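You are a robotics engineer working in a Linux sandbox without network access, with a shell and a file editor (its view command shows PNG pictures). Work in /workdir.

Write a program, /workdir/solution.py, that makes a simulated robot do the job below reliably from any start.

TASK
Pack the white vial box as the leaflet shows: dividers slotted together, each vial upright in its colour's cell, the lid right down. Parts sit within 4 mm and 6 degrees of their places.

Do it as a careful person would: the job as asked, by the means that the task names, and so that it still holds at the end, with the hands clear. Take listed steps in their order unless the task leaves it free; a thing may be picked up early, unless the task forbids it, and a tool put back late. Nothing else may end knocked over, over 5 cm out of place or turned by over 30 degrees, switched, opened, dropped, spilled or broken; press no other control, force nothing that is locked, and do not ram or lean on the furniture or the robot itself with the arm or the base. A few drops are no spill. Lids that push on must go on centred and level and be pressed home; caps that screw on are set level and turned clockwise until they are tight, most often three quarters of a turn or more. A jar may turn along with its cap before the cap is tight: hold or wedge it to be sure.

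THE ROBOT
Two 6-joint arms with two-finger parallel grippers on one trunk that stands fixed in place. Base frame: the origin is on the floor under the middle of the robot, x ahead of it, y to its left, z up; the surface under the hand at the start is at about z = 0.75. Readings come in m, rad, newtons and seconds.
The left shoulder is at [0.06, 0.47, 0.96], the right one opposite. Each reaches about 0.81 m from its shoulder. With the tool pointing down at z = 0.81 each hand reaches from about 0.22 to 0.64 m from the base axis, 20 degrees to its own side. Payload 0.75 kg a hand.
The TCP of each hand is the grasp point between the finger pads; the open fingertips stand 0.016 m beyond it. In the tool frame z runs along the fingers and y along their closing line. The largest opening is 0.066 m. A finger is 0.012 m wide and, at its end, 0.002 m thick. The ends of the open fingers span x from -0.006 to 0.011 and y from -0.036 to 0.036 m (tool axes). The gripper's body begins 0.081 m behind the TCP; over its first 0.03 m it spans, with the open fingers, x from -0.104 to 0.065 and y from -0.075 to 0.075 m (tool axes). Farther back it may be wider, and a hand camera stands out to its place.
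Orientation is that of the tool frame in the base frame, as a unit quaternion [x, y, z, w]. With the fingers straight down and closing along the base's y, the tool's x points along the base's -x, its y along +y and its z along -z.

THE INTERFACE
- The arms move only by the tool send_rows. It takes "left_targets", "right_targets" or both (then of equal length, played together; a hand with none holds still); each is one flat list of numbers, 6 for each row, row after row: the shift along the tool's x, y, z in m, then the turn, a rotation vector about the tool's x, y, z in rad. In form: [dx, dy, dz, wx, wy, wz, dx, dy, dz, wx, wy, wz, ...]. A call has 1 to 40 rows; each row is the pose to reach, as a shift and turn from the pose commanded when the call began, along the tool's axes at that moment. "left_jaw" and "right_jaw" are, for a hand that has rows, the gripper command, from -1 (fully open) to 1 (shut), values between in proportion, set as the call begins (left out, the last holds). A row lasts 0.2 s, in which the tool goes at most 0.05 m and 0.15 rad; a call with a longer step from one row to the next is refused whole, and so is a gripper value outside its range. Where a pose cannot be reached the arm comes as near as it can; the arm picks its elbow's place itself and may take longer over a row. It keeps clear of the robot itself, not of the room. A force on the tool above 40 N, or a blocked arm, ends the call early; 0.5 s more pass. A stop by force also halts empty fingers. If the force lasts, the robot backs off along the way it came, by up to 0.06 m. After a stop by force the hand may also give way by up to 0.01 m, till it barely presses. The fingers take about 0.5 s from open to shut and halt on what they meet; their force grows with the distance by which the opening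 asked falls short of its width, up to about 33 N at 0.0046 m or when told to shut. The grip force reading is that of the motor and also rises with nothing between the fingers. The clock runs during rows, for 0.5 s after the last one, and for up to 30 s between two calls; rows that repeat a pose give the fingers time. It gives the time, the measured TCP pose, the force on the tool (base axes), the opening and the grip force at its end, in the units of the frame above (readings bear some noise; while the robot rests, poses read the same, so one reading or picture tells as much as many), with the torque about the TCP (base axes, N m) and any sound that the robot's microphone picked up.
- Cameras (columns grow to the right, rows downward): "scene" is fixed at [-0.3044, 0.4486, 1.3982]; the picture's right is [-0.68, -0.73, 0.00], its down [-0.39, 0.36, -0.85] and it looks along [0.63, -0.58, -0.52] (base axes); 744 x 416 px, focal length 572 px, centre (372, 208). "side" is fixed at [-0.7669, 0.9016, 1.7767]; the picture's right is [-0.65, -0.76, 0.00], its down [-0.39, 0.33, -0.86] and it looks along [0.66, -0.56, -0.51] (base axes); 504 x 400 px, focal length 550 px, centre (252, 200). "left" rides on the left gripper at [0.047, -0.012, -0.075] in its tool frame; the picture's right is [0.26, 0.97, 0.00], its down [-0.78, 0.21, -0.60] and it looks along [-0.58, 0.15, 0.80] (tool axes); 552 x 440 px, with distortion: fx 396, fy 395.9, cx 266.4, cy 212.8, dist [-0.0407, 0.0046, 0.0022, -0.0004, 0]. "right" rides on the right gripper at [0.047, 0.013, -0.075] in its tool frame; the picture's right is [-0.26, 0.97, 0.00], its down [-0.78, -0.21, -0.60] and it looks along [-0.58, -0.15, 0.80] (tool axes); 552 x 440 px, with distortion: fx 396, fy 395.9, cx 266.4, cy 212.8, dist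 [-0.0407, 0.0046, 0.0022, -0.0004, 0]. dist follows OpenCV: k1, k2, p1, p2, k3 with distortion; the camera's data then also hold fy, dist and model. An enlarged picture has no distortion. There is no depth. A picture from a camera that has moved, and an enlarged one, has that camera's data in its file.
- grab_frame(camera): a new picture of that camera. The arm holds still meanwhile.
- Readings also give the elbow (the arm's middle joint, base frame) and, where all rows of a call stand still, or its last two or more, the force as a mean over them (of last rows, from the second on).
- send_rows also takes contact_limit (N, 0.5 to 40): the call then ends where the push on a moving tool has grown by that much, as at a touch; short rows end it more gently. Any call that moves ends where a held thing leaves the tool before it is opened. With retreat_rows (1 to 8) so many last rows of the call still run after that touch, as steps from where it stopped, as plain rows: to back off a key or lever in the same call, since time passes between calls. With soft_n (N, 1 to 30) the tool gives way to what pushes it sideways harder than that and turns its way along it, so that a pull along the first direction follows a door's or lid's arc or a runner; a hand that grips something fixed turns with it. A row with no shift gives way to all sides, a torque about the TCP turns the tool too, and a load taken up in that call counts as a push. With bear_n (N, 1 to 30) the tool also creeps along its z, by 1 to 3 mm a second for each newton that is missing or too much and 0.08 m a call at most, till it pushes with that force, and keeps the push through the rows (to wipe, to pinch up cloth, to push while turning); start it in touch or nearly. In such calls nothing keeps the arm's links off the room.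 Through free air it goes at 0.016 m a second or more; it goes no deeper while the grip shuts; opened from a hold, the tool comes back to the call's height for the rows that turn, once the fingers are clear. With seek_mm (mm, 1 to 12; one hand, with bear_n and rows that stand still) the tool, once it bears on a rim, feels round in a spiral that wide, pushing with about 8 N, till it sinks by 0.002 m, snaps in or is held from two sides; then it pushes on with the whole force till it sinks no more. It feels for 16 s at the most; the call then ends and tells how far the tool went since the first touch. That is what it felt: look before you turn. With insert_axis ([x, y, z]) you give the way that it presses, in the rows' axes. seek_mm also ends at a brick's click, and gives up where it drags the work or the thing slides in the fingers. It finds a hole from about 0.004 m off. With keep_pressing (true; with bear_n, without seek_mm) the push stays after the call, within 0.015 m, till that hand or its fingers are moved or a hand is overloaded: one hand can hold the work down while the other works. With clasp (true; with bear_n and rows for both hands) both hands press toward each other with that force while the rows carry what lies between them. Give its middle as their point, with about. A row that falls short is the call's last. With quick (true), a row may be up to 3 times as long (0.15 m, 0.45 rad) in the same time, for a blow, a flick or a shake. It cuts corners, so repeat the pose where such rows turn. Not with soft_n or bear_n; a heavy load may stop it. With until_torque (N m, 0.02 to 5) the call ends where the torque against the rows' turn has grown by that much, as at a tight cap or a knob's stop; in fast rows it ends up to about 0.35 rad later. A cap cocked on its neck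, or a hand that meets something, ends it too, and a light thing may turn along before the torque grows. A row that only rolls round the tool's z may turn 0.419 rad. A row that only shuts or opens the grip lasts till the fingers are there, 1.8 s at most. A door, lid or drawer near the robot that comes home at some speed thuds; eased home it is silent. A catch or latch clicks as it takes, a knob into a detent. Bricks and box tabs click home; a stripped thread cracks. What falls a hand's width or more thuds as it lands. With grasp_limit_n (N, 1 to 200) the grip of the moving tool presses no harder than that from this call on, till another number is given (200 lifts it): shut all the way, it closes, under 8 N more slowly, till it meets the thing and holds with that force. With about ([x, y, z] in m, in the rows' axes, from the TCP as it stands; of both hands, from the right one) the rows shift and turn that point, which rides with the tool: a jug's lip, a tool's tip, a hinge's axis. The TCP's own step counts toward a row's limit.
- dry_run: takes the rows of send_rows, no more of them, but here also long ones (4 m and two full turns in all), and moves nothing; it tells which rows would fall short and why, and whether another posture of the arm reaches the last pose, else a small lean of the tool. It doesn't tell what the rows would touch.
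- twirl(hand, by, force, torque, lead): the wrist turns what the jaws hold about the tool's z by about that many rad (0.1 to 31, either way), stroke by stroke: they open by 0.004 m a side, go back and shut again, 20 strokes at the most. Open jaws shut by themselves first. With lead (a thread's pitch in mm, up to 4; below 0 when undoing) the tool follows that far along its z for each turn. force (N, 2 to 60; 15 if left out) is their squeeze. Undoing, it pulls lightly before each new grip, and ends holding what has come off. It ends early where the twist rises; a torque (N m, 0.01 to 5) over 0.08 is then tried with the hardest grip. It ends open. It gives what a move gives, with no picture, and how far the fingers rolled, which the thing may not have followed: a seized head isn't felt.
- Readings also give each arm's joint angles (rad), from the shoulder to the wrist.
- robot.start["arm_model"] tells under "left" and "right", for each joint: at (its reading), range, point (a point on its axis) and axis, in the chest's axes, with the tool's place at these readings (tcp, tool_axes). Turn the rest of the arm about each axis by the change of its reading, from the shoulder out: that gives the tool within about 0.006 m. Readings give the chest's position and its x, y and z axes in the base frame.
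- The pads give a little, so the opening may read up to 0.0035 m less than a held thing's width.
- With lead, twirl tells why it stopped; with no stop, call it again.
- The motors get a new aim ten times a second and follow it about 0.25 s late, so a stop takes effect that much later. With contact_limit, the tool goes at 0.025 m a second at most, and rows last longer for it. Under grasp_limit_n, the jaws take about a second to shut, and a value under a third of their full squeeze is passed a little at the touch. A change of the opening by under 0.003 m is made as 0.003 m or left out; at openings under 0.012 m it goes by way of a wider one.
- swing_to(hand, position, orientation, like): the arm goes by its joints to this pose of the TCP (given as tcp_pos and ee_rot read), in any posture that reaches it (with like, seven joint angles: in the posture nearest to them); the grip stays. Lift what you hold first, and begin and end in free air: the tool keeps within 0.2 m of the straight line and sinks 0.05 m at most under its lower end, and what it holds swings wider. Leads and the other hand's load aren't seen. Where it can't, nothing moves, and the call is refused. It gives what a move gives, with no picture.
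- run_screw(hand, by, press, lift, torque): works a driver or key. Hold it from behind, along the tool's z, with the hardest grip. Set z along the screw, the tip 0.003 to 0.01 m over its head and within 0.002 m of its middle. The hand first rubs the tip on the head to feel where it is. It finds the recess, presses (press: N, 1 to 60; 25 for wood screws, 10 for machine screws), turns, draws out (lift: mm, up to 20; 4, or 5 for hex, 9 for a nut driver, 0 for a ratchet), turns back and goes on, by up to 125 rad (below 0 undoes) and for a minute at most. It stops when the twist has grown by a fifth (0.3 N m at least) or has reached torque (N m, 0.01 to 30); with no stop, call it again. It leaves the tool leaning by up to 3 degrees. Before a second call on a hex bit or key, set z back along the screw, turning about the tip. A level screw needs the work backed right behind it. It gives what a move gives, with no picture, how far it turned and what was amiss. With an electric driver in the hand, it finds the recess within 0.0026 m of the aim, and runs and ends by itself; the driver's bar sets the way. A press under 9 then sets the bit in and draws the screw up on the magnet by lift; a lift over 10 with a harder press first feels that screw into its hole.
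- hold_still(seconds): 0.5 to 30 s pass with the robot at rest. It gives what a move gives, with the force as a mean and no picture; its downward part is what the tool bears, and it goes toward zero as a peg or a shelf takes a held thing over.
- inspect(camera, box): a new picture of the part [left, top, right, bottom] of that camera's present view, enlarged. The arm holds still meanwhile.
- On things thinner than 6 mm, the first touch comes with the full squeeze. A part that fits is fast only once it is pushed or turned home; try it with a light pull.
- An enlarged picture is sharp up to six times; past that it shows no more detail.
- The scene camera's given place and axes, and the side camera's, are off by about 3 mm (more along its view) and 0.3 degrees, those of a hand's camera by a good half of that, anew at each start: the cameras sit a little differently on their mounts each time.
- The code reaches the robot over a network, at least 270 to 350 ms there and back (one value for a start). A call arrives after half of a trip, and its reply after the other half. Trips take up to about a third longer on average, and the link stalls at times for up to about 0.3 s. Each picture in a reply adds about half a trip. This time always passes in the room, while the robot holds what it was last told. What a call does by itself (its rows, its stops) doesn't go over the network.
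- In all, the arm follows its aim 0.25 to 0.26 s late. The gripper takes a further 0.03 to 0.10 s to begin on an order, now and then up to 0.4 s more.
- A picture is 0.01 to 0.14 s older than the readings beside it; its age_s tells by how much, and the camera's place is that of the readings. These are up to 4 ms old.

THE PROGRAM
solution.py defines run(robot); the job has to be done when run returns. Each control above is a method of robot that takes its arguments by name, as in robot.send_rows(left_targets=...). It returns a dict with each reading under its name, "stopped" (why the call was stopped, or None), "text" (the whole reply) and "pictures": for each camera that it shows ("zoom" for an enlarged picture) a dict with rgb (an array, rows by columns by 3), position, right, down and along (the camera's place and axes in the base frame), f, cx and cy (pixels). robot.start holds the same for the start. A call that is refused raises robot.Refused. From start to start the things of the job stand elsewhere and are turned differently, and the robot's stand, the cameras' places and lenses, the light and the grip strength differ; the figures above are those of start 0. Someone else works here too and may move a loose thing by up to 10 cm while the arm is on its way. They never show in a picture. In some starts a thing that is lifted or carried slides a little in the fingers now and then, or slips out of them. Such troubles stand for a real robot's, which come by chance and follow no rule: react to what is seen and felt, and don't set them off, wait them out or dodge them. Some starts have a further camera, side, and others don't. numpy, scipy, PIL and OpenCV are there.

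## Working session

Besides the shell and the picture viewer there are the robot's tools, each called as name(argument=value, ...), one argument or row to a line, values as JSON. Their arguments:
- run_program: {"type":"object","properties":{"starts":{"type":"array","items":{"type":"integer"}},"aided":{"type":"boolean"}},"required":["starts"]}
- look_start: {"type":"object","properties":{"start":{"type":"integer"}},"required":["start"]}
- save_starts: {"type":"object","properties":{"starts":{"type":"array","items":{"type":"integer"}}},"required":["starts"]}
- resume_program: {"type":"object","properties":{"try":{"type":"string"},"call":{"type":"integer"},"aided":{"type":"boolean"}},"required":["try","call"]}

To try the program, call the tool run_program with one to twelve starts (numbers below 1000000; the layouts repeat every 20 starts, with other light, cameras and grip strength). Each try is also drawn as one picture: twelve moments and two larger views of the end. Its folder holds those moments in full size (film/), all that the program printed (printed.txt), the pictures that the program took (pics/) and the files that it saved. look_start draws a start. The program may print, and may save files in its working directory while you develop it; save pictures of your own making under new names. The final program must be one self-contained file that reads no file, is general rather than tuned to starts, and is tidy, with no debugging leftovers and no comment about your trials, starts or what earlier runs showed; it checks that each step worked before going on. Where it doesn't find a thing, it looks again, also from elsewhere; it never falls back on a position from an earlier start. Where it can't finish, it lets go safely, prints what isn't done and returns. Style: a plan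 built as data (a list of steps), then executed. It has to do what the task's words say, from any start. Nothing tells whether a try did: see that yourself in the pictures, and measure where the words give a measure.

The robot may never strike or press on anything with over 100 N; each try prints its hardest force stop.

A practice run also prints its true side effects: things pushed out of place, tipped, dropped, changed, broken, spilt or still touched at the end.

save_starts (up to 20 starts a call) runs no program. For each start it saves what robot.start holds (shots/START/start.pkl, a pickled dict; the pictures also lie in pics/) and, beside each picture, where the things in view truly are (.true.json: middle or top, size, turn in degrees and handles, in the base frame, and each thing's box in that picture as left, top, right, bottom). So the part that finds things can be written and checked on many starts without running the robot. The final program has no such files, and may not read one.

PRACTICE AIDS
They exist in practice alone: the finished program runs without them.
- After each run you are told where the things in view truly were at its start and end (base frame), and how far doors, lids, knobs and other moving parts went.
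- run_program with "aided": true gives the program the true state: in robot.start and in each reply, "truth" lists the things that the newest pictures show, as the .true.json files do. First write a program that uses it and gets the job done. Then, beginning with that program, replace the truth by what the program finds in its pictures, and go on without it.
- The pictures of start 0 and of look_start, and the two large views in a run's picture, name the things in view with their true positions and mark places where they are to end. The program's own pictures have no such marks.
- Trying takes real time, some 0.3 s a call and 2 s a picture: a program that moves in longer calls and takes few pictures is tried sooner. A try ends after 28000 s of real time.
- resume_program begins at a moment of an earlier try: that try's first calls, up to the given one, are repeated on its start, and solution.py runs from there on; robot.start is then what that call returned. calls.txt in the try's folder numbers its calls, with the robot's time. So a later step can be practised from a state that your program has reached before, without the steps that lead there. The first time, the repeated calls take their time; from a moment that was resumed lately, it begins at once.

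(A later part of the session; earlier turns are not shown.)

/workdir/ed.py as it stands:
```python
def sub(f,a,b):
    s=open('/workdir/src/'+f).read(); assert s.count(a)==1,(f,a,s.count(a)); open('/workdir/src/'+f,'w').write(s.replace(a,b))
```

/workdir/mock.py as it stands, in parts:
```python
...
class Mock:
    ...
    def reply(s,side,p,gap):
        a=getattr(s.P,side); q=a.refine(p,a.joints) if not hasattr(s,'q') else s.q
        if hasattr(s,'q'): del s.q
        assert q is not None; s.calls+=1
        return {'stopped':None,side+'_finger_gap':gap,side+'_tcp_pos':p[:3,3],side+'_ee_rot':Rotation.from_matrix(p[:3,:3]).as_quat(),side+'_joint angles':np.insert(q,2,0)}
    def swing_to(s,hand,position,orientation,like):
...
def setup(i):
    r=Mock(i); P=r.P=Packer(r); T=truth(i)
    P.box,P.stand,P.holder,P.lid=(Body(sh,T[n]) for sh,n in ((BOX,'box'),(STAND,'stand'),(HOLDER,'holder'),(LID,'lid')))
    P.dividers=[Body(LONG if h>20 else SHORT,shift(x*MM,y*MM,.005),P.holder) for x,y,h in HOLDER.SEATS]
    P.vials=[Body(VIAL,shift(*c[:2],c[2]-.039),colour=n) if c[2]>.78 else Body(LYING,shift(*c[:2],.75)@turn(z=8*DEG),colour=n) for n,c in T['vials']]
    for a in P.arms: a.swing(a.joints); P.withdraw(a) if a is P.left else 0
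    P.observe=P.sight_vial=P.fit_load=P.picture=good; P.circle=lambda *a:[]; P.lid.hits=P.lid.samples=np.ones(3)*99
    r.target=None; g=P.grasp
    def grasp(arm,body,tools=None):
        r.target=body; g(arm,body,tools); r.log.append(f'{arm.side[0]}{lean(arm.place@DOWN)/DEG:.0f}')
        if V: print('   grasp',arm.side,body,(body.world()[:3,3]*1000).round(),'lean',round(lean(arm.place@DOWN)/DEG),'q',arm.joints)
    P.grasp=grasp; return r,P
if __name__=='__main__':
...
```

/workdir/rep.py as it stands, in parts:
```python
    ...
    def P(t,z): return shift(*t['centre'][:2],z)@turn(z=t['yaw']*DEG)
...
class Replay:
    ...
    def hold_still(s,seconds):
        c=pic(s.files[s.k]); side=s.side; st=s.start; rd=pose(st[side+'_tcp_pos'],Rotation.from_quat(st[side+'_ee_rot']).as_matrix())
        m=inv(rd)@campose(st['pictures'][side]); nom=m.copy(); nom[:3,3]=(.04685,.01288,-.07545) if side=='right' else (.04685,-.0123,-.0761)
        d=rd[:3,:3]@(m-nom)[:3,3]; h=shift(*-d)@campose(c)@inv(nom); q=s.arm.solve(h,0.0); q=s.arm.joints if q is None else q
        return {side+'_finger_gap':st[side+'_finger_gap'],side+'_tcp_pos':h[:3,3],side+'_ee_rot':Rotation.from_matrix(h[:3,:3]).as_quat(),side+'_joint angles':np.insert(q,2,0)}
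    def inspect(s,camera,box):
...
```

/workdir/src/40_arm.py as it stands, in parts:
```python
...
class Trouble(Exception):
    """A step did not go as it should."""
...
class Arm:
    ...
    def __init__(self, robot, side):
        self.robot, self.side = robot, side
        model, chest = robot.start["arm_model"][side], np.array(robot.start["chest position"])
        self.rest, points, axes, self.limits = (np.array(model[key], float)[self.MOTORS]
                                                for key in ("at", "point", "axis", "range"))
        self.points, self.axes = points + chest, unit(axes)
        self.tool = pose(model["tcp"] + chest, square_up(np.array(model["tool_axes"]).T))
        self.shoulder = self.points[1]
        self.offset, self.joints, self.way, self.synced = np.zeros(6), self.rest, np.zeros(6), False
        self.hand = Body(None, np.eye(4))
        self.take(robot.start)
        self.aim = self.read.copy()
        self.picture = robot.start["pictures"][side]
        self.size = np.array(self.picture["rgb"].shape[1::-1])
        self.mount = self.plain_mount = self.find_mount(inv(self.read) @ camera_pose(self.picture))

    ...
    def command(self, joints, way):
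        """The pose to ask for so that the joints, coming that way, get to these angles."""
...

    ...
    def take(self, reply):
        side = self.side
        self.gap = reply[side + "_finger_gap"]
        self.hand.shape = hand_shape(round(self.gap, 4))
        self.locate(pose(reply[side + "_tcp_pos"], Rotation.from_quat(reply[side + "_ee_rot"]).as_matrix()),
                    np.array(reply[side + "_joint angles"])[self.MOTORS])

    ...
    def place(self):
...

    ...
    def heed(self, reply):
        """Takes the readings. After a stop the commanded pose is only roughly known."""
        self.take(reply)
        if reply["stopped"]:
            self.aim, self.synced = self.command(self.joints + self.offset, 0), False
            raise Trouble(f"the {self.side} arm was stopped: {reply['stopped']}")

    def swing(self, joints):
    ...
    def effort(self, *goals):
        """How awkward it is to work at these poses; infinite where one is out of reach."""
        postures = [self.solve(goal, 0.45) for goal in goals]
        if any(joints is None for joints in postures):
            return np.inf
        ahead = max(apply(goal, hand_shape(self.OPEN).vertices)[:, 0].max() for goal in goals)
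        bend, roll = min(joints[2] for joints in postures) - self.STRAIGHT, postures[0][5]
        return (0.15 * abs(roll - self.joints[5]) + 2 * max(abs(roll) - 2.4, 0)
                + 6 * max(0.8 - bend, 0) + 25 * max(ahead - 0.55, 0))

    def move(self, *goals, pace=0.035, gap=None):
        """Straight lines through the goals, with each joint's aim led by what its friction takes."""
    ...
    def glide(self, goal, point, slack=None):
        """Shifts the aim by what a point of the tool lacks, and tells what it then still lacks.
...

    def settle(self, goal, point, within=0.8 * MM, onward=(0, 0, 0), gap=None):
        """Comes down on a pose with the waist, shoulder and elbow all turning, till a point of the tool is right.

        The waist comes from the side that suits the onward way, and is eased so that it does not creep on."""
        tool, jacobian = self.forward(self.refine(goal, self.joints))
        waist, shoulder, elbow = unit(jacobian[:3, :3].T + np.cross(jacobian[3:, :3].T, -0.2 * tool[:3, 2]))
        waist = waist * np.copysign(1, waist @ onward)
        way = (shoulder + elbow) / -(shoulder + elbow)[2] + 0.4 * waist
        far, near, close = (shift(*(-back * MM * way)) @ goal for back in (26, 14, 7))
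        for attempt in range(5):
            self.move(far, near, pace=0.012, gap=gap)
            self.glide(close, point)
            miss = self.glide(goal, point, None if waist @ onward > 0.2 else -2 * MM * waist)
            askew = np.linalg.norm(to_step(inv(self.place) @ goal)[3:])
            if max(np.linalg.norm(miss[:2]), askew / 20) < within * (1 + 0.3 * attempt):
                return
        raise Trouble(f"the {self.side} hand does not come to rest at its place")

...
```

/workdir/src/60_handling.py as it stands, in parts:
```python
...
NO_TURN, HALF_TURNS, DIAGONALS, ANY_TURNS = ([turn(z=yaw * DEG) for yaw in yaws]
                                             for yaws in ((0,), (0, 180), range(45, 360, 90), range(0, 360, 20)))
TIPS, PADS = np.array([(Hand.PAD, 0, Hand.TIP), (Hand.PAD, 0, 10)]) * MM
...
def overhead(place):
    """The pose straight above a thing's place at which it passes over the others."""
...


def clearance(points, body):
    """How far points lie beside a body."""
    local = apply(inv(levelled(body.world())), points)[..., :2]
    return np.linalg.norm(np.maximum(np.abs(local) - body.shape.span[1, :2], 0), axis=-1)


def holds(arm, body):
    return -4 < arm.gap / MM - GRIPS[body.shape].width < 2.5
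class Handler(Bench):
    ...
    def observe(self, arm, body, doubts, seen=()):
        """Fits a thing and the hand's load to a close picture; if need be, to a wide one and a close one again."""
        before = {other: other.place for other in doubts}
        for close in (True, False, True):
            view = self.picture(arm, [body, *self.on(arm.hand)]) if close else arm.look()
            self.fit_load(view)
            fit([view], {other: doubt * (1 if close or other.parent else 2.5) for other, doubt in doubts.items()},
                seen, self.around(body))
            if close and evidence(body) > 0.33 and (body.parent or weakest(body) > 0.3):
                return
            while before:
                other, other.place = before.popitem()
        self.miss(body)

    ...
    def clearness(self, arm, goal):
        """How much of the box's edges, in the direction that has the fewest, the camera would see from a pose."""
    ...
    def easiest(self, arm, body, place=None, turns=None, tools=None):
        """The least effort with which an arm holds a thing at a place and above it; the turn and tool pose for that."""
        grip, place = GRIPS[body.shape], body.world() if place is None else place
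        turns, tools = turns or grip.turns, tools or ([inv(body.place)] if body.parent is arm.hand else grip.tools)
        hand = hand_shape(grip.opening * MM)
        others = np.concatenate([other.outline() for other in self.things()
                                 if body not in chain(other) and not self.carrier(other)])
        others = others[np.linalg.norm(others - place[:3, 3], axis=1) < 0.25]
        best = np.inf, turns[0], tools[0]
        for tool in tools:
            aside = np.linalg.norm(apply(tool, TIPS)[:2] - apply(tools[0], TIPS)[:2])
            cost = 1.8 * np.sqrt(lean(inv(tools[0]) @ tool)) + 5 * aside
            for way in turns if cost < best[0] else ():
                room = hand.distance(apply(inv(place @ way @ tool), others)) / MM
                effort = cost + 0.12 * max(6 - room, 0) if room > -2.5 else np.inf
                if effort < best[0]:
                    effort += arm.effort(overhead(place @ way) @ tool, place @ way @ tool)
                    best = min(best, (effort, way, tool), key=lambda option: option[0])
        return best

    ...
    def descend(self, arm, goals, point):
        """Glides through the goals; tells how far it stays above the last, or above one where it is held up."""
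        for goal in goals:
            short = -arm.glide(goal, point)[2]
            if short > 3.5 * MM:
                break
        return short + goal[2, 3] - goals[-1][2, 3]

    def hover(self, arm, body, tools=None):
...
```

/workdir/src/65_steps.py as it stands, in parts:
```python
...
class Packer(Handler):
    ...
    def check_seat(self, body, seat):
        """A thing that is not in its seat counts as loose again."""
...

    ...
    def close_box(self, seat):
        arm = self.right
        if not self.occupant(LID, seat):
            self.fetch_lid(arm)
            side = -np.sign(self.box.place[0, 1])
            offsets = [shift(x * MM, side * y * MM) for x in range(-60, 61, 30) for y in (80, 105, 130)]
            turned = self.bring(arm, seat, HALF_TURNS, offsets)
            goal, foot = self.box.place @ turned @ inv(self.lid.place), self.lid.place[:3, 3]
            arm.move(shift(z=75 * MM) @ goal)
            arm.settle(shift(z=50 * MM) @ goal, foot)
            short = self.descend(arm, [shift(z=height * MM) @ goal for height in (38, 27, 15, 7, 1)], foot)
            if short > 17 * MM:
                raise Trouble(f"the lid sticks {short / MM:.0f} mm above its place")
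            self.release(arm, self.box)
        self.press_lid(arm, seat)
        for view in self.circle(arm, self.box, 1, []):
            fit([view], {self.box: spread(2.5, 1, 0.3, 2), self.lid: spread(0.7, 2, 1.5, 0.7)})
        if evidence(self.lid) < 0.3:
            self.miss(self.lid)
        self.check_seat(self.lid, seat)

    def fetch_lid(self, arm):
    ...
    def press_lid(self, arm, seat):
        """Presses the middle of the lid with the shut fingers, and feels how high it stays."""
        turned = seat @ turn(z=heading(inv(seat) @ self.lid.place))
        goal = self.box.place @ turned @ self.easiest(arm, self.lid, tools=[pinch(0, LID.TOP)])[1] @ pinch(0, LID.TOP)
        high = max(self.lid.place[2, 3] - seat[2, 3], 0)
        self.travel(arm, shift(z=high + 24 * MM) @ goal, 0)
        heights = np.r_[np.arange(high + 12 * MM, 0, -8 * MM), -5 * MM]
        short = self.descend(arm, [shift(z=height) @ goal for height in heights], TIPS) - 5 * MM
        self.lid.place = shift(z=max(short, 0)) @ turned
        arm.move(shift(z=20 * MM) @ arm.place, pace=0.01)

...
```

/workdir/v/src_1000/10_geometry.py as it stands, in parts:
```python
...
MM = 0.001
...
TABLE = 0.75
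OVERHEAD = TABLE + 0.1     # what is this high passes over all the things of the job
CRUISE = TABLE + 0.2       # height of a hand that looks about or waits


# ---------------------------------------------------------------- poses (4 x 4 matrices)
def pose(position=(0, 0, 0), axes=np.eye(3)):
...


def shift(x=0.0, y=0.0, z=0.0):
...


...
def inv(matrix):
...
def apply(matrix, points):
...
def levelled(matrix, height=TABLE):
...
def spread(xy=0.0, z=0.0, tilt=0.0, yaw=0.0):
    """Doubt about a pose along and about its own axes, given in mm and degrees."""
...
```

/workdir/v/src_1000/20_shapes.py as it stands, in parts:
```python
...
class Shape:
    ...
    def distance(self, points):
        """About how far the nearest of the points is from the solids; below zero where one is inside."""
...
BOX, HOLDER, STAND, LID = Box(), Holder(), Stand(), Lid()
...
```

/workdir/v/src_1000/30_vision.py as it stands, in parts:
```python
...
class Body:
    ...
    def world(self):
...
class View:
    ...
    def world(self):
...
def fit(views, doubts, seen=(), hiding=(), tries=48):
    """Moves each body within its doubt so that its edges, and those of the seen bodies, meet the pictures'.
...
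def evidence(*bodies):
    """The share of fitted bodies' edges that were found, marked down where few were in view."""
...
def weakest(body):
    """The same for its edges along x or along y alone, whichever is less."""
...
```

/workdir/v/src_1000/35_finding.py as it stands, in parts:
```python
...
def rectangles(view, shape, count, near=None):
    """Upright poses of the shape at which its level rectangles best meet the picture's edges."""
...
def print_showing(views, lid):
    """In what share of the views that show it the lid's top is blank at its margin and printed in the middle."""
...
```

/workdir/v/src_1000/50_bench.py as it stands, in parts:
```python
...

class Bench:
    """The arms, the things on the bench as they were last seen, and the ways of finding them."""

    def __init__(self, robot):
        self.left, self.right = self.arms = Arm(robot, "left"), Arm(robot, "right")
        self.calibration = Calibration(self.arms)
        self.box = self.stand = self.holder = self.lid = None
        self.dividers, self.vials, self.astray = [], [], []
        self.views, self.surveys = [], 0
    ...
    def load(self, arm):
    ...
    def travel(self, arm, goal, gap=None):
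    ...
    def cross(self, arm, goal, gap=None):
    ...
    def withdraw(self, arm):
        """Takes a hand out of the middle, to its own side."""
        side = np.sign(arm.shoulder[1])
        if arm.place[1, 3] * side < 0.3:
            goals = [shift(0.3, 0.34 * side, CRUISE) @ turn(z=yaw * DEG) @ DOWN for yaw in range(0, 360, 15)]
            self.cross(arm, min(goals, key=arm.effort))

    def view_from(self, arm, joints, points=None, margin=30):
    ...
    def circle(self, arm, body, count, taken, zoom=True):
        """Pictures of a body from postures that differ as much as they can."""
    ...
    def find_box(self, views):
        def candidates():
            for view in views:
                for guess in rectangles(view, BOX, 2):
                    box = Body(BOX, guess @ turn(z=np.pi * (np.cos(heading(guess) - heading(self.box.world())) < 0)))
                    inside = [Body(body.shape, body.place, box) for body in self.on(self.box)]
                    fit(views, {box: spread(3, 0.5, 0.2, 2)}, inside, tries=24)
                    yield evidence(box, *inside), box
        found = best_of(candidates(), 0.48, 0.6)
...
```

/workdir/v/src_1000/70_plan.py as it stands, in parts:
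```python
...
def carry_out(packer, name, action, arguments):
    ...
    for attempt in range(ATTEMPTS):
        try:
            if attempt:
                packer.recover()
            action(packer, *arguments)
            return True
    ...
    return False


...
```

run_program(
  starts=[0],
)

```text
start 0: the program ran to its end; ended at 11 s after 27 calls; force stops 0; side effects: none; picture: runs/034_start0/film.png
truly, at the start (base frame, m): white vial box middle [0.365, -0.104, 0.778], turned -65.0 degrees; long card divider middle [0.303, -0.325, 0.78], turned -87.0 degrees; short card divider middle [0.236, -0.282, 0.78], turned -87.0 degrees; short card divider middle [0.239, -0.348, 0.78], turned -87.0 degrees; short card divider middle [0.242, -0.414, 0.78], turned -87.0 degrees; white box lid middle [0.405, -0.317, 0.78], turned -83.0 degrees; red sealed vial middle [0.372, 0.165, 0.793], turned -90.0 degrees; red sealed vial middle [0.308, 0.115, 0.793], turned -90.0 degrees; yellow sealed vial middle [0.308, 0.215, 0.793], turned -90.0 degrees; yellow sealed vial middle [0.372, 0.065, 0.793], turned -90.0 degrees; green sealed vial middle [0.216, -0.127, 0.789], turned -88.0 degrees; green sealed vial middle [0.372, 0.215, 0.793], turned -90.0 degrees; blue sealed vial middle [0.372, 0.115, 0.793], turned -90.0 degrees; blue sealed vial middle [0.308, 0.165, 0.793], turned -90.0 degrees; vial stand middle [0.34, 0.14, 0.761], turned -90.0 degrees; headspace cap middle [0.555, -0.31, 0.821], turned -90.0 degrees
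truly, at the end (base frame, m): white vial box middle [0.365, -0.104, 0.778], turned -65.0 degrees; long card divider middle [0.303, -0.325, 0.78], turned -87.0 degrees; short card divider middle [0.236, -0.282, 0.78], turned -87.0 degrees; short card divider middle [0.239, -0.348, 0.78], turned -87.0 degrees; short card divider middle [0.242, -0.414, 0.78], turned -87.0 degrees; white box lid middle [0.405, -0.317, 0.78], turned -83.0 degrees; red sealed vial middle [0.372, 0.165, 0.793], turned -90.0 degrees; red sealed vial middle [0.308, 0.115, 0.793], turned -90.0 degrees; yellow sealed vial middle [0.308, 0.215, 0.793], turned -90.0 degrees; yellow sealed vial middle [0.372, 0.065, 0.793], turned -90.0 degrees; green sealed vial middle [0.216, -0.127, 0.789], turned -88.0 degrees; green sealed vial middle [0.372, 0.215, 0.793], turned -90.0 degrees; blue sealed vial middle [0.372, 0.115, 0.793], turned -90.0 degrees; blue sealed vial middle [0.308, 0.165, 0.793], turned -90.0 degrees; vial stand middle [0.34, 0.14, 0.761], turned -90.0 degrees; headspace cap middle [0.555, -0.31, 0.821], turned -90.0 degrees
-0.05 0 0.19 ('3', "the arm would meet the robot's body", '0.069')
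-0.05 0 0.22 ('3', "the arm would meet the robot's body", '0.021')
-0.05 0 0.25 ok
-0.05 90 0.19 ('3', "the arm would meet the robot's body", '0.107')
-0.05 90 0.22 ('3', "the arm would meet the robot's body", '0.078')
-0.05 90 0.25 ok
-0.05 180 0.19 ('3', "the arm would meet the robot's body", '0.066')
-0.05 180 0.22 ok
-0.05 180 0.25 ok
-0.2 0 0.19 ('3', "the arm would meet the robot's body", '0.071')
-0.2 0 0.22 ('3', "the arm would meet the robot's body", '0.023')
-0.2 0 0.25 ok
-0.2 90 0.19 ('3', "the arm would meet the robot's body", '0.108')
-0.2 90 0.22 ('3', "the arm would meet the robot's body", '0.079')
-0.2 90 0.25 ok
-0.2 180 0.19 ('3', "the arm would meet the robot's body", '0.068')
-0.2 180 0.22 ok
-0.2 180 0.25 ok
-0.35 0 0.19 ('3', "the arm would meet the robot's body", '0.075')
-0.35 0 0.22 ('3', "the arm would meet the robot's body", '0.024')
-0.35 0 0.25 ok
-0.35 90 0.19 ('3', "the arm would meet the robot's body", '0.111')
-0.35 90 0.22 ('3', "the arm would meet the robot's body", '0.082')
-0.35 90 0.25 ok
-0.35 180 0.19 ('3', "the arm would meet the robot's body", '0.07')
-0.35 180 0.22 ok
-0.35 180 0.25 ok
```

View /workdir/runs/033_start19/film.png

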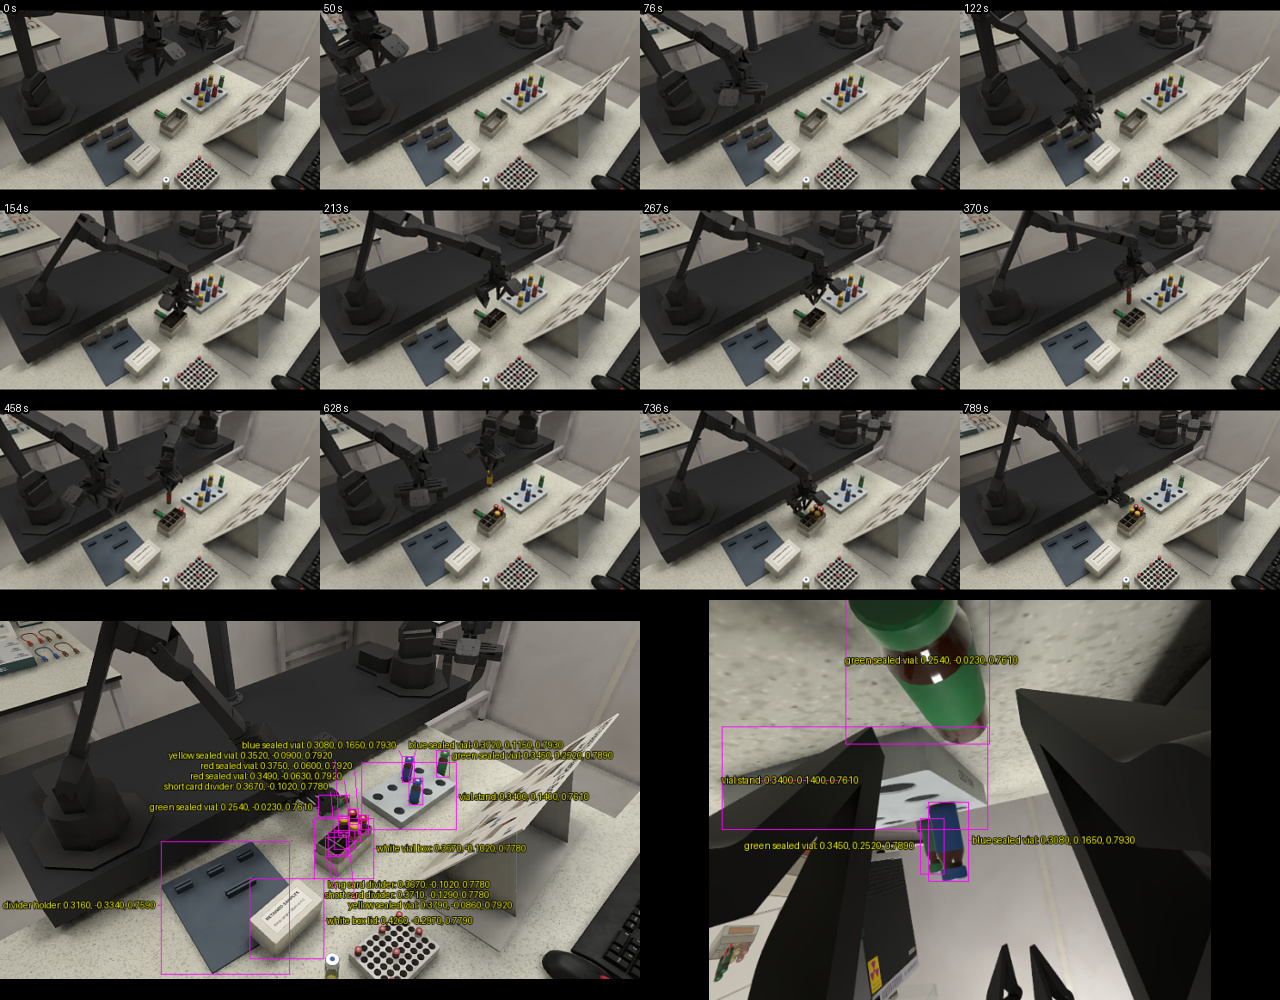

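```bash
cd /workdir && grep -B4 -A6 STOPPED runs/032_start17/log.txt | cut -c1-130 | head -40; grep -h "r box  " runs/032_start*/log.txt -B1 | grep -A1 "move r .* 8[45][0-9]\.\] " | grep "r box" | cut -c1-100
```

```text
[841  1470]   o77 r lid  [14.1 10.3  7.9 -6.2 -3.9 -1.8] ev 0.52 weak 0.56 n [49 23  0]
[843  1472]   o78 r lid  [ 0.3 -0.3 -0.1 -0.3 -0.3 -0.1] ev 0.48 weak 0.53 n [49 21  0]
[844  1475]   move r [351. -83. 846.] lean 8 miss [-4.7  1.1 -7.2] [-0.3  0.2  0. ] gap 66.0
[845  1476]   glide z 86.9 miss [ -7.9   1.  -14.1] rot [-1.2  1.1 -0.2] F [ 1.5 -6.4 25.9]
[846  1478] STOPPED stopped in row 5 (right hand): the force on the tool passed its limit at 47 N (the readings are from after the
[846  1478] PRINT lid: the right arm was stopped: stopped in row 5 (right hand): the force on the tool passed its limit at 47 N (t
[847  1479]   move r [356. -84. 869.] lean 10 miss [ 1.5 -1.   4.7] [ 0.3 -0.6 -0.1] gap 65.8
[849  1482]   move r [344. -87. 866.] lean 8 miss [-0.9 -0.8 -0.3] [-0.2 -0.1  0.1] gap 65.8
[851  1483]   o79 r lid  [ 1.5 -4.3  1.1  2.2  0.4  1.5] ev 0.45 weak 0.43 n [43 25  1]
[852  1486]   move r [358. -81. 847.] lean 7 miss [-2.5  1.  -4.2] [-0.1  0.1 -0.3] gap 65.8
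[853  1487]   glide z 85.1 miss [ -5.7   1.3 -10.9] rot [-0.6  0.7 -0.2] F [ 1.  -4.6 19.2]
[854  1490]   glide z 85.5 miss [ -9.7  -2.8 -18.3] rot [-2.1  2.2 -0.6] F [ 0.7 -9.  37.7]
[855  1492]   move r [358. -81. 847.] lean 7 miss [-2.5 -0.2 -4.2] [-0.2  0.1  0.2] gap 65.8
[856  1493]   glide z 85.5 miss [ -5.8   0.3 -11.2] rot [-1.   0.9  0. ] F [ 2.2 -3.3 19.4]
[857  1495] STOPPED stopped in row 8 (right hand): the force on the tool passed its limit at 45 N (the readings are from after the
[857  1495] PRINT lid: the right arm was stopped: stopped in row 8 (right hand): the force on the tool passed its limit at 45 N (t
[858  1496]   move r [360. -81. 868.] lean 9 miss [0.5 1.2 5.4] [ 0.5 -0.5 -0.2] gap 65.8
[860  1499]   move r [352. -84. 866.] lean 7 miss [-0.   1.   1.2] [-0.   0.1 -0. ] gap 65.8
[862  1500]   o80 r lid  [ 5.   0.7  0.7 -0.5  0.8 -1.2] ev 0.43 weak 0.33 n [53 35  0]
[863  1502]   move r [356. -76. 848.] lean 6 miss [-2.   0.9 -3.2] [-0.2  0.2  0.2] gap 65.8
[864  1504]   glide z 85.3 miss [-5.3  1.4 -9.7] rot [-0.7  0.6 -0. ] F [ 0.7 -4.8 19.7]
[865  1506]   glide z 85.6 miss [ -9.2  -1.8 -17. ] rot [-2.   2.  -0.4] F [ 0.2 -7.4 35.2]
[866  1508]   move r [356. -76. 848.] lean 6 miss [-0.8 -0.9 -3.4] [-0.2  0.1 -0. ] gap 65.8
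[867  1510]   glide z 85.5 miss [-3.9 -0.4 -9.8] rot [-0.8  0.7 -0. ] F [ 2.9 -2.1 18.5]
[868  1512] STOPPED stopped in row 7 (right hand): the force on the tool passed its limit at 40 N (the readings are from after the
[868  1512] PRINT lid: the right arm was stopped: stopped in row 7 (right hand): the force on the tool passed its limit at 40 N (t
[869  1513]   move r [352. -76. 867.] lean 7 miss [-0.1 -1.5 -7.8] [0.  0.7 0.2] gap 65.8
[871  1515]   move r [350. -78. 866.] lean 6 miss [-0.4 -0.5 -1.2] [-0.1  0.2  0.1] gap 65.8
[873  1517]   o81 r lid  [ 3.3  0.1 -0.2  0.1  0.  -0.1] ev 0.44 weak 0.32 n [57 35  0]
[874  1519]   move r [356. -72. 849.] lean 6 miss [-1.3  0.1 -3.1] [-0.   0.2 -0.1] gap 65.8
[875  1521]   glide z 85.4 miss [-4.4  0.4 -9.6] rot [-0.4  0.8 -0.2] F [ 1.7 -3.9 17.3]
[ 72   142]   o03 r box  [ 1.  -0.6  0.1  0.  -0.  -0.2] ev 0.66 weak 0.69 n [72 81 18]
[104   197]   o07 r box  [ 0.2 -2.2  0.2 -0.1 -0.   0. ] ev 0.74 weak 0.74 n [181  51  12]
[136   251]   o11 r box  [-1.1 -0.7  0.1  0.  -0.   2. ] ev 0.71 weak 0.73 n [202  55  19]
[168   305]   o15 r box  [ 1.9 -0.8 -0.1  0.  -0.  -2.3] ev 0.73 weak 0.76 n [151  50   8]
[ 99   190]   o05 r box  [-4.9  0.5 -0.2 -0.1 -0.  -0.1] ev 0.49 weak 0.42 n [70 80 19]
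[172   313]   o14 r box  [ 1.5 -1.  -0.   0.  -0.   0. ] ev 0.68 weak 0.69 n [77 79 16]
[204   366]   o18 r box  [ 0.1 -0.6 -0.   0.   0.   0.7] ev 0.69 weak 0.70 n [145  53  10]
[236   420]   o22 r box  [-1.9  0.6 -0.   0.   0.   2.3] ev 0.71 weak 0.72 n [113  50   7]
[249   441]   o24 r box  [-1.3  0.  -0.  -0.   0.   1.3] ev 0.70 weak 0.74 n [113  48   7]
[281   495]   o28 r box  [ 1.2  0.6 -0.2  0.1 -0.  -1.2] ev 0.69 weak 0.70 n [162  52  15]
[ 88   150]   o05 r box  [ 0.8 -1.   0.  -0.  -0.  -0.2] ev 0.66 weak 0.59 n [82 80 16]
[120   202]   o09 r box  [ 0.1 -1.2 -0.1 -0.1  0.   0. ] ev 0.70 weak 0.74 n [158  64  13]
[152   255]   o13 r box  [-1.  -0.1  0.1 -0.  -0.1  1.9] ev 0.66 weak 0.67 n [209  63  20]
[184   308]   o17 r box  [ 1.3  0.2 -0.   0.  -0.  -1.8] ev 0.68 weak 0.68 n [163  49  16]
[ 75   146]   o03 r box  [ 0.5  0.2  0.2  0.   0.1 -0.1] ev 0.61 weak 0.59 n [73 79 16]
[107   199]   o07 r box  [ 0.6 -0.8  0.2 -0.1 -0.  -1.7] ev 0.65 weak 0.65 n [172  55  13]
[139   254]   o11 r box  [-1.2  0.1  0.1 -0.1 -0.   0.9] ev 0.58 weak 0.58 n [197  57  19]
[171   307]   o15 r box  [ 2.2 -0.4  0.  -0.   0.  -2. ] ev 0.60 weak 0.57 n [135  50   9]
```

```bash
cd /workdir && python3 - <<'E'
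from ed import sub
sub('10_geometry.py','''CRUISE = TABLE + 0.2       # height of a hand that looks about or waits
''','''CRUISE = TABLE + 0.2       # height of a hand that looks about or waits
TRUNK = 0.2, 0.865         # the hands keep ahead of this x or above this z, off the robot's platform
''')
sub('40_arm.py','''        self.gap = reply[side + "_finger_gap"]
''','''        self.gap, self.push = reply[side + "_finger_gap"], reply[side + "_ft_force"][2]
''')
sub('40_arm.py','''        """Takes the readings. After a stop the commanded pose is only roughly known."""
        self.take(reply)
        if reply["stopped"]:
            self.aim, self.synced = self.command(self.joints + self.offset, 0), False
            raise Trouble(f"the {self.side} arm was stopped: {reply['stopped']}")
''','''        """Takes the readings. After a move that ended early the commanded pose is only roughly known."""
        self.take(reply)
        if reply["stopped"] or "out of reach" in reply["text"]:
            self.aim = self.read if reply["stopped"] else self.command(self.joints + self.offset, self.way)
            self.synced = False
            raise Trouble(f"the {self.side} arm was stopped: {reply['stopped'] or 'out of reach'}")
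''')
sub('40_arm.py','''        far, near, close = (shift(*(-back * MM * way)) @ goal for back in (26, 14, 7))
        for attempt in range(5):
            self.move(far, near, pace=0.012, gap=gap)
            self.glide(close, point)
            miss = self.glide(goal, point, None if waist @ onward > 0.2 else -2 * MM * waist)
''','''        far, near, close = (shift(*(-back * MM * way)) @ goal for back in (26, 14, 7))
        slack = None if waist @ onward > 0.2 else -2 * MM * waist
        for attempt in range(5):
            self.move(far, near, pace=0.012, gap=gap)
            for last, stage in ((near, close), (close, goal)):
                if self.held_up(last, point):
                    raise Trouble(f"the {self.side} hand meets something on its way down")
                miss = self.glide(stage, point, slack if stage is goal else None)
''')
sub('40_arm.py','''    def settle(self''','''    def held_up(self, goal, point):
        """Whether something under the tool, and not just the joints' friction, keeps it above a pose."""
        return (apply(self.place, point) - apply(goal, point))[2] > 3 * MM and self.push > 5.5

    def settle(self''')
sub('40_arm.py','''        return (0.15 * abs(roll - self.joints[5]) + 2 * max(abs(roll) - 2.4, 0)
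''','''        return (self.whim * self.dice.random() + 0.15 * abs(roll - self.joints[5]) + 2 * max(abs(roll) - 2.4, 0)
''')
sub('40_arm.py','''        self.hand = Body(None, np.eye(4))
''','''        self.whim, self.dice = 0, np.random.default_rng(0)    # chance in the choice between ways of working
        self.hand = Body(None, np.eye(4))
''')
sub('70_plan.py','''        try:
            if attempt:
''','''        for arm in packer.arms:
            arm.whim = 0.3 * max(attempt - 1, 0)
        try:
            if attempt:
''')
sub('60_handling.py','''            short = -arm.glide(goal, point)[2]
            if short > 3.5 * MM:
''','''            short = -arm.glide(goal, point)[2]
            if short > 3.5 * MM and not arm.held_up(goal, point):
                short = -arm.glide(goal, point)[2]
            if short > 3.5 * MM:
''')
sub('60_handling.py','''                room = hand.distance(apply(inv(place @ way @ tool), others)) / MM
                effort = cost + 0.12 * max(6 - room, 0) if room > -2.5 else np.inf
                if effort < best[0]:
                    effort += arm.effort(overhead(place @ way) @ tool, place @ way @ tool)
''','''                goal = place @ way @ tool
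                room = hand.distance(apply(inv(goal), others)) / MM
                cramp = (TRUNK - apply(goal, hand.vertices)[:, ::2]).min(1).max() / MM
                effort = cost + 0.12 * (max(6 - room, 0) + max(cramp, 0)) if room > -2.5 else np.inf
                if effort < best[0]:
                    effort += arm.effort(overhead(place @ way) @ tool, goal)
''')
sub('60_handling.py','''(body.parent or weakest(body) > 0.3)''','''(body.shape not in (BOX, LID) or weakest(body) > 0.3)''')
sub('50_bench.py','''            self.cross(arm, min(goals, key=arm.effort))
''','''            self.cross(arm, min(goals, key=arm.effort), None if self.load(arm) else arm.OPEN)
''')
sub('50_bench.py','''        def candidates():
            for view in sorted(views, key=lambda view: abs(view.world()[1, 3] + 0.3)):
                for guess in rectangles(view, LID, 3):
                    lid = Body(LID, guess @ shift(z=4 * MM))
                    fit(views, {lid: spread(3, 3, 4, 2)}, tries=24)
                    yield evidence(lid) + 0.3 * print_showing(views, lid), lid
''','''        def guesses():
            for height in (BOX.SHOULDER, BOX.SHOULDER + 10, BOX.TOP) if self.lid else ():
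                yield self.box.place @ shift(z=height * MM)
            for view in sorted(views, key=lambda view: abs(view.world()[1, 3] + 0.3)):
                yield from (guess @ shift(z=4 * MM) for guess in rectangles(view, LID, 3)
                            if clearance(guess[:3, 3], self.box) > 20 * MM)

        def candidates():
            for lid in (Body(LID, guess) for guess in guesses()):
                fit(views, {lid: spread(3, 3, 4, 2)}, tries=24)
                yield evidence(lid) + 0.3 * print_showing(views, lid), lid
''')
c='''def clearance(points, body):
    """How far points lie beside a body."""
    local = apply(inv(levelled(body.world())), points)[..., :2]
    return np.linalg.norm(np.maximum(np.abs(local) - body.shape.span[1, :2], 0), axis=-1)


'''
sub('60_handling.py',c,'')
sub('50_bench.py','class Bench:',c+'class Bench:')
sub('65_steps.py','''            side = -np.sign(self.box.place[0, 1])
            offsets = [shift(x * MM, side * y * MM) for x in range(-60, 61, 30) for y in (80, 105, 130)]
''','''            offsets = [shift(*way[:2, 0] * aside * MM) for way in ANY_TURNS for aside in (80, 105, 130)]
''')
sub('65_steps.py','''        for view in self.circle(arm, self.box, 1, []):
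            fit([view], {self.box: spread(2.5, 1, 0.3, 2), self.lid: spread(0.7, 2, 1.5, 0.7)})
        if evidence(self.lid) < 0.3:
            self.miss(self.lid)
        self.check_seat(self.lid, seat)
''','''        for view in self.circle(arm, self.box, 3, []):
            fit([view], {self.box: spread(2.5, 1, 0.3, 2), self.lid: spread(0.7, 3, 1.5, 0.7)})
            if evidence(self.lid) > 0.4:
                return self.check_seat(self.lid, seat)
        self.miss(self.lid)
''')
sub('65_steps.py','''        self.travel(arm, shift(z=high + 24 * MM) @ goal, 0)
        heights = np.r_[np.arange(high + 12 * MM, 0, -8 * MM), -5 * MM]
        short = self.descend(arm, [shift(z=height) @ goal for height in heights], TIPS) - 5 * MM
        self.lid.place = shift(z=max(short, 0)) @ turned
''','''        self.travel(arm, shift(z=high + 30 * MM) @ goal, 0)
        arm.move(shift(z=high + 8 * MM) @ goal, pace=0.006)
        stages = [shift(z=height) @ goal for height in np.arange(-8 * MM, high + 3 * MM, 7 * MM)[::-1]]
        self.lid.place = shift(z=max(self.descend(arm, stages, TIPS) - 8 * MM, 0)) @ turned
''')
s=open('mock.py').read()
s=s.replace("return {'stopped':None,","return {'stopped':None,'text':'',side+'_ft_force':(0,0,0),").replace("P.circle=lambda *a:[]","P.circle=lambda *a:[0]")
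s=s.replace("    P.grasp=grasp;","""    br=P.bring
    def bring(arm,*a):
        x=br(arm,*a); c=P.clearness(arm,arm.place)
        if c<20: r.log.append(f'(see {c})')
        return x
    P.bring=bring
    P.grasp=grasp;""")
open('mock.py','w').write(s)
s=open('rep.py').read().replace("return {side+'_finger_gap'","return {side+'_ft_force':(0,0,0),side+'_finger_gap'"); open('rep.py','w').write(s)
E
(timeout 570 python3 mock.py 0 1 2 3 4 5 6 7 8 9 > v/m1.txt 2>&1 &  timeout 570 python3 mock.py 19 10 11 12 13 14 15 16 17 18 > v/m2.txt 2>&1; wait); cat v/m1.txt v/m2.txt; python3 mock.py -v 19 | grep -A3 "green vial 1"
```

```text
0 21s 450 box [-6. -6.]  r0 r0 r0 r0 l0>r0 l0>r0 l0>r0 l0>r0 r0 l0>r0 l0>r0 l0>r0 r0>(see 19)  {} 
1 20s 450 box [-7. -5.]  r0 r0 r0 r0 l0>r0 l0>r0 l0>r0 l0>r0 r0 l0>r0 l0>r0 l0>r0 r0  {} 
2 17s 428 box [-7. -5.]  r0 r0 r0 r0 l0>r0 l0>r0 r0 l0>r0 r0 l0>r0 l0>r0 l0>r0 r0>(see 15)  {} 
3 19s 459 box [-50. -32.] r0 r0 r0 r0 r0 l0>r0 l0>r0 r0 l0>r0 r12>r0 l0>r0 l0>r0 l0>r0 r0>(see 12)  {} 
4 19s 480 box [-41. -19.] r0 r0 r0 r0 r0 l0>r0 l0>r0>(see 18) r12>r0 l0>r0 l0>r0 l0>r0 l0>r0 l0>r0 r0>(see 12)  {} 
5 19s 424 box [-8. -3.]  r0 r0 r0 r0 r12>r0 l0>r0 r0 l0>r0 r0 l0>r0 l0>r0 r24>r0 r24  {} 
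6 21s 480 box [-17. -15.] r0 r0 r0 r0 r0 l0>r0 l0>r0 l0>r0 l0>r0 l0>r0 r12>r0 l0>r0 l0>r0 r24>(see 18)  {} 
7 19s 480 box [-18. -34.] r0 r0 r0 r0 r0 l0>r0 l0>r0 l0>r0 l0>r0 r12>r0 l0>r0 l0>r0 l0>r0 r0>(see 17)  {} 
8 20s 424 box [-8. -3.]  r0 r0 r0 r0 r12>r0 l0>r0>(see 19) r0 l0>r0 r0 l0>r0 l0>r0 r24>r0 r0>(see 14)  {} 
9 20s 461 box [-31.  -8.] r0 r0 r0 r0 r0 l0>r0 l0>r0 l0>r0 l0>r0 r0 l0>r0 l0>r0 l0>r0 r0>(see 19)  {} 
19 22s 490 box [-8. -4.]  r0 r0 r0 r0 l0>r0 l0>r0 l0>r0 l0>r0 r0>r45>r0 l0>r0 l0>r0 l0>r0 r0>(see 15)  {} 
10 20s 482 box [-91. -49.] r0 r0 r0 r0 r0 l0>r0 l0>r0 l0>r0 l0>r0 l0>r0 l0>r0 l0>r0 l0>r0 r0  {} 
11 20s 485 box [-180.  -41.] r24 r0 r0 r0 r0 l0>r0 l0>r0>(see 19) l0>r0 l0>r0 l0>r0 l0>r0 l0>r0 l0>r0 r24>(see 4)  {} 
12 19s 462 box [-59. -42.] r0 r0 r0 r0 r0 l0>r0 l0>r0>(see 19) l0>r0 l0>r0 r0 l0>r0 l0>r0 l0>r0 r0  {} 
13 20s 461 box [-38. -24.] r0 r0 r0 r0 r0 l0>r0 l0>r0 l0>r0 l0>r0 r0 l0>r0 l0>r0 l0>r0 r0>(see 19)  {} 
14 20s 449 box [-9. -3.]  r0 r0 r0 r0 l0>r0 l0>r0 l0>r0 l0>r0 r0 l0>r0 l0>r0 l0>r0 r0>(see 14)  {} 
15 23s 466 box [-5. -6.]  r0 r0 r0 r0 l0>r0 l0>r0 l0>r0 r12>r0 r12>r0 l0>r0 l0>r0 l0>r0 r0>(see 14)  {} 
16 19s 460 box [-67. -35.] r0 r0 r0 r0 r0 l0>r0 l0>r0 l0>r0 l0>r0 r0 l0>r0 l0>r0 l0>r0 r0>(see 16)  {} 
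17 20s 482 box [-58. -53.] r0 r0 r0 r0 r0 l0>r0 l0>r0 l0>r0 l0>r0 l0>r0 l0>r0 l0>r0 l0>r0 r0  {} 
18 20s 448 box [-9. -2.]  r0 r0 r0 r0 l0>r0 l0>r0 r12>r0 l0>r0 r0 l0>r0 l0>r0 l0>r0 r0  {} 
green vial 1
   grasp right the green vial [301. -94. 750.] lean 0 q [0.99 0.62 1.67 0.   0.85 0.85]
   grasp right the green vial [256. -24. 750.] lean 45 q [ 1.01  0.57  2.1   2.18  0.42 -2.59]
   grasp right the green vial [256. -96. 750.] lean 0 q [1.08 0.43 1.76 0.   0.95 1.08]
```

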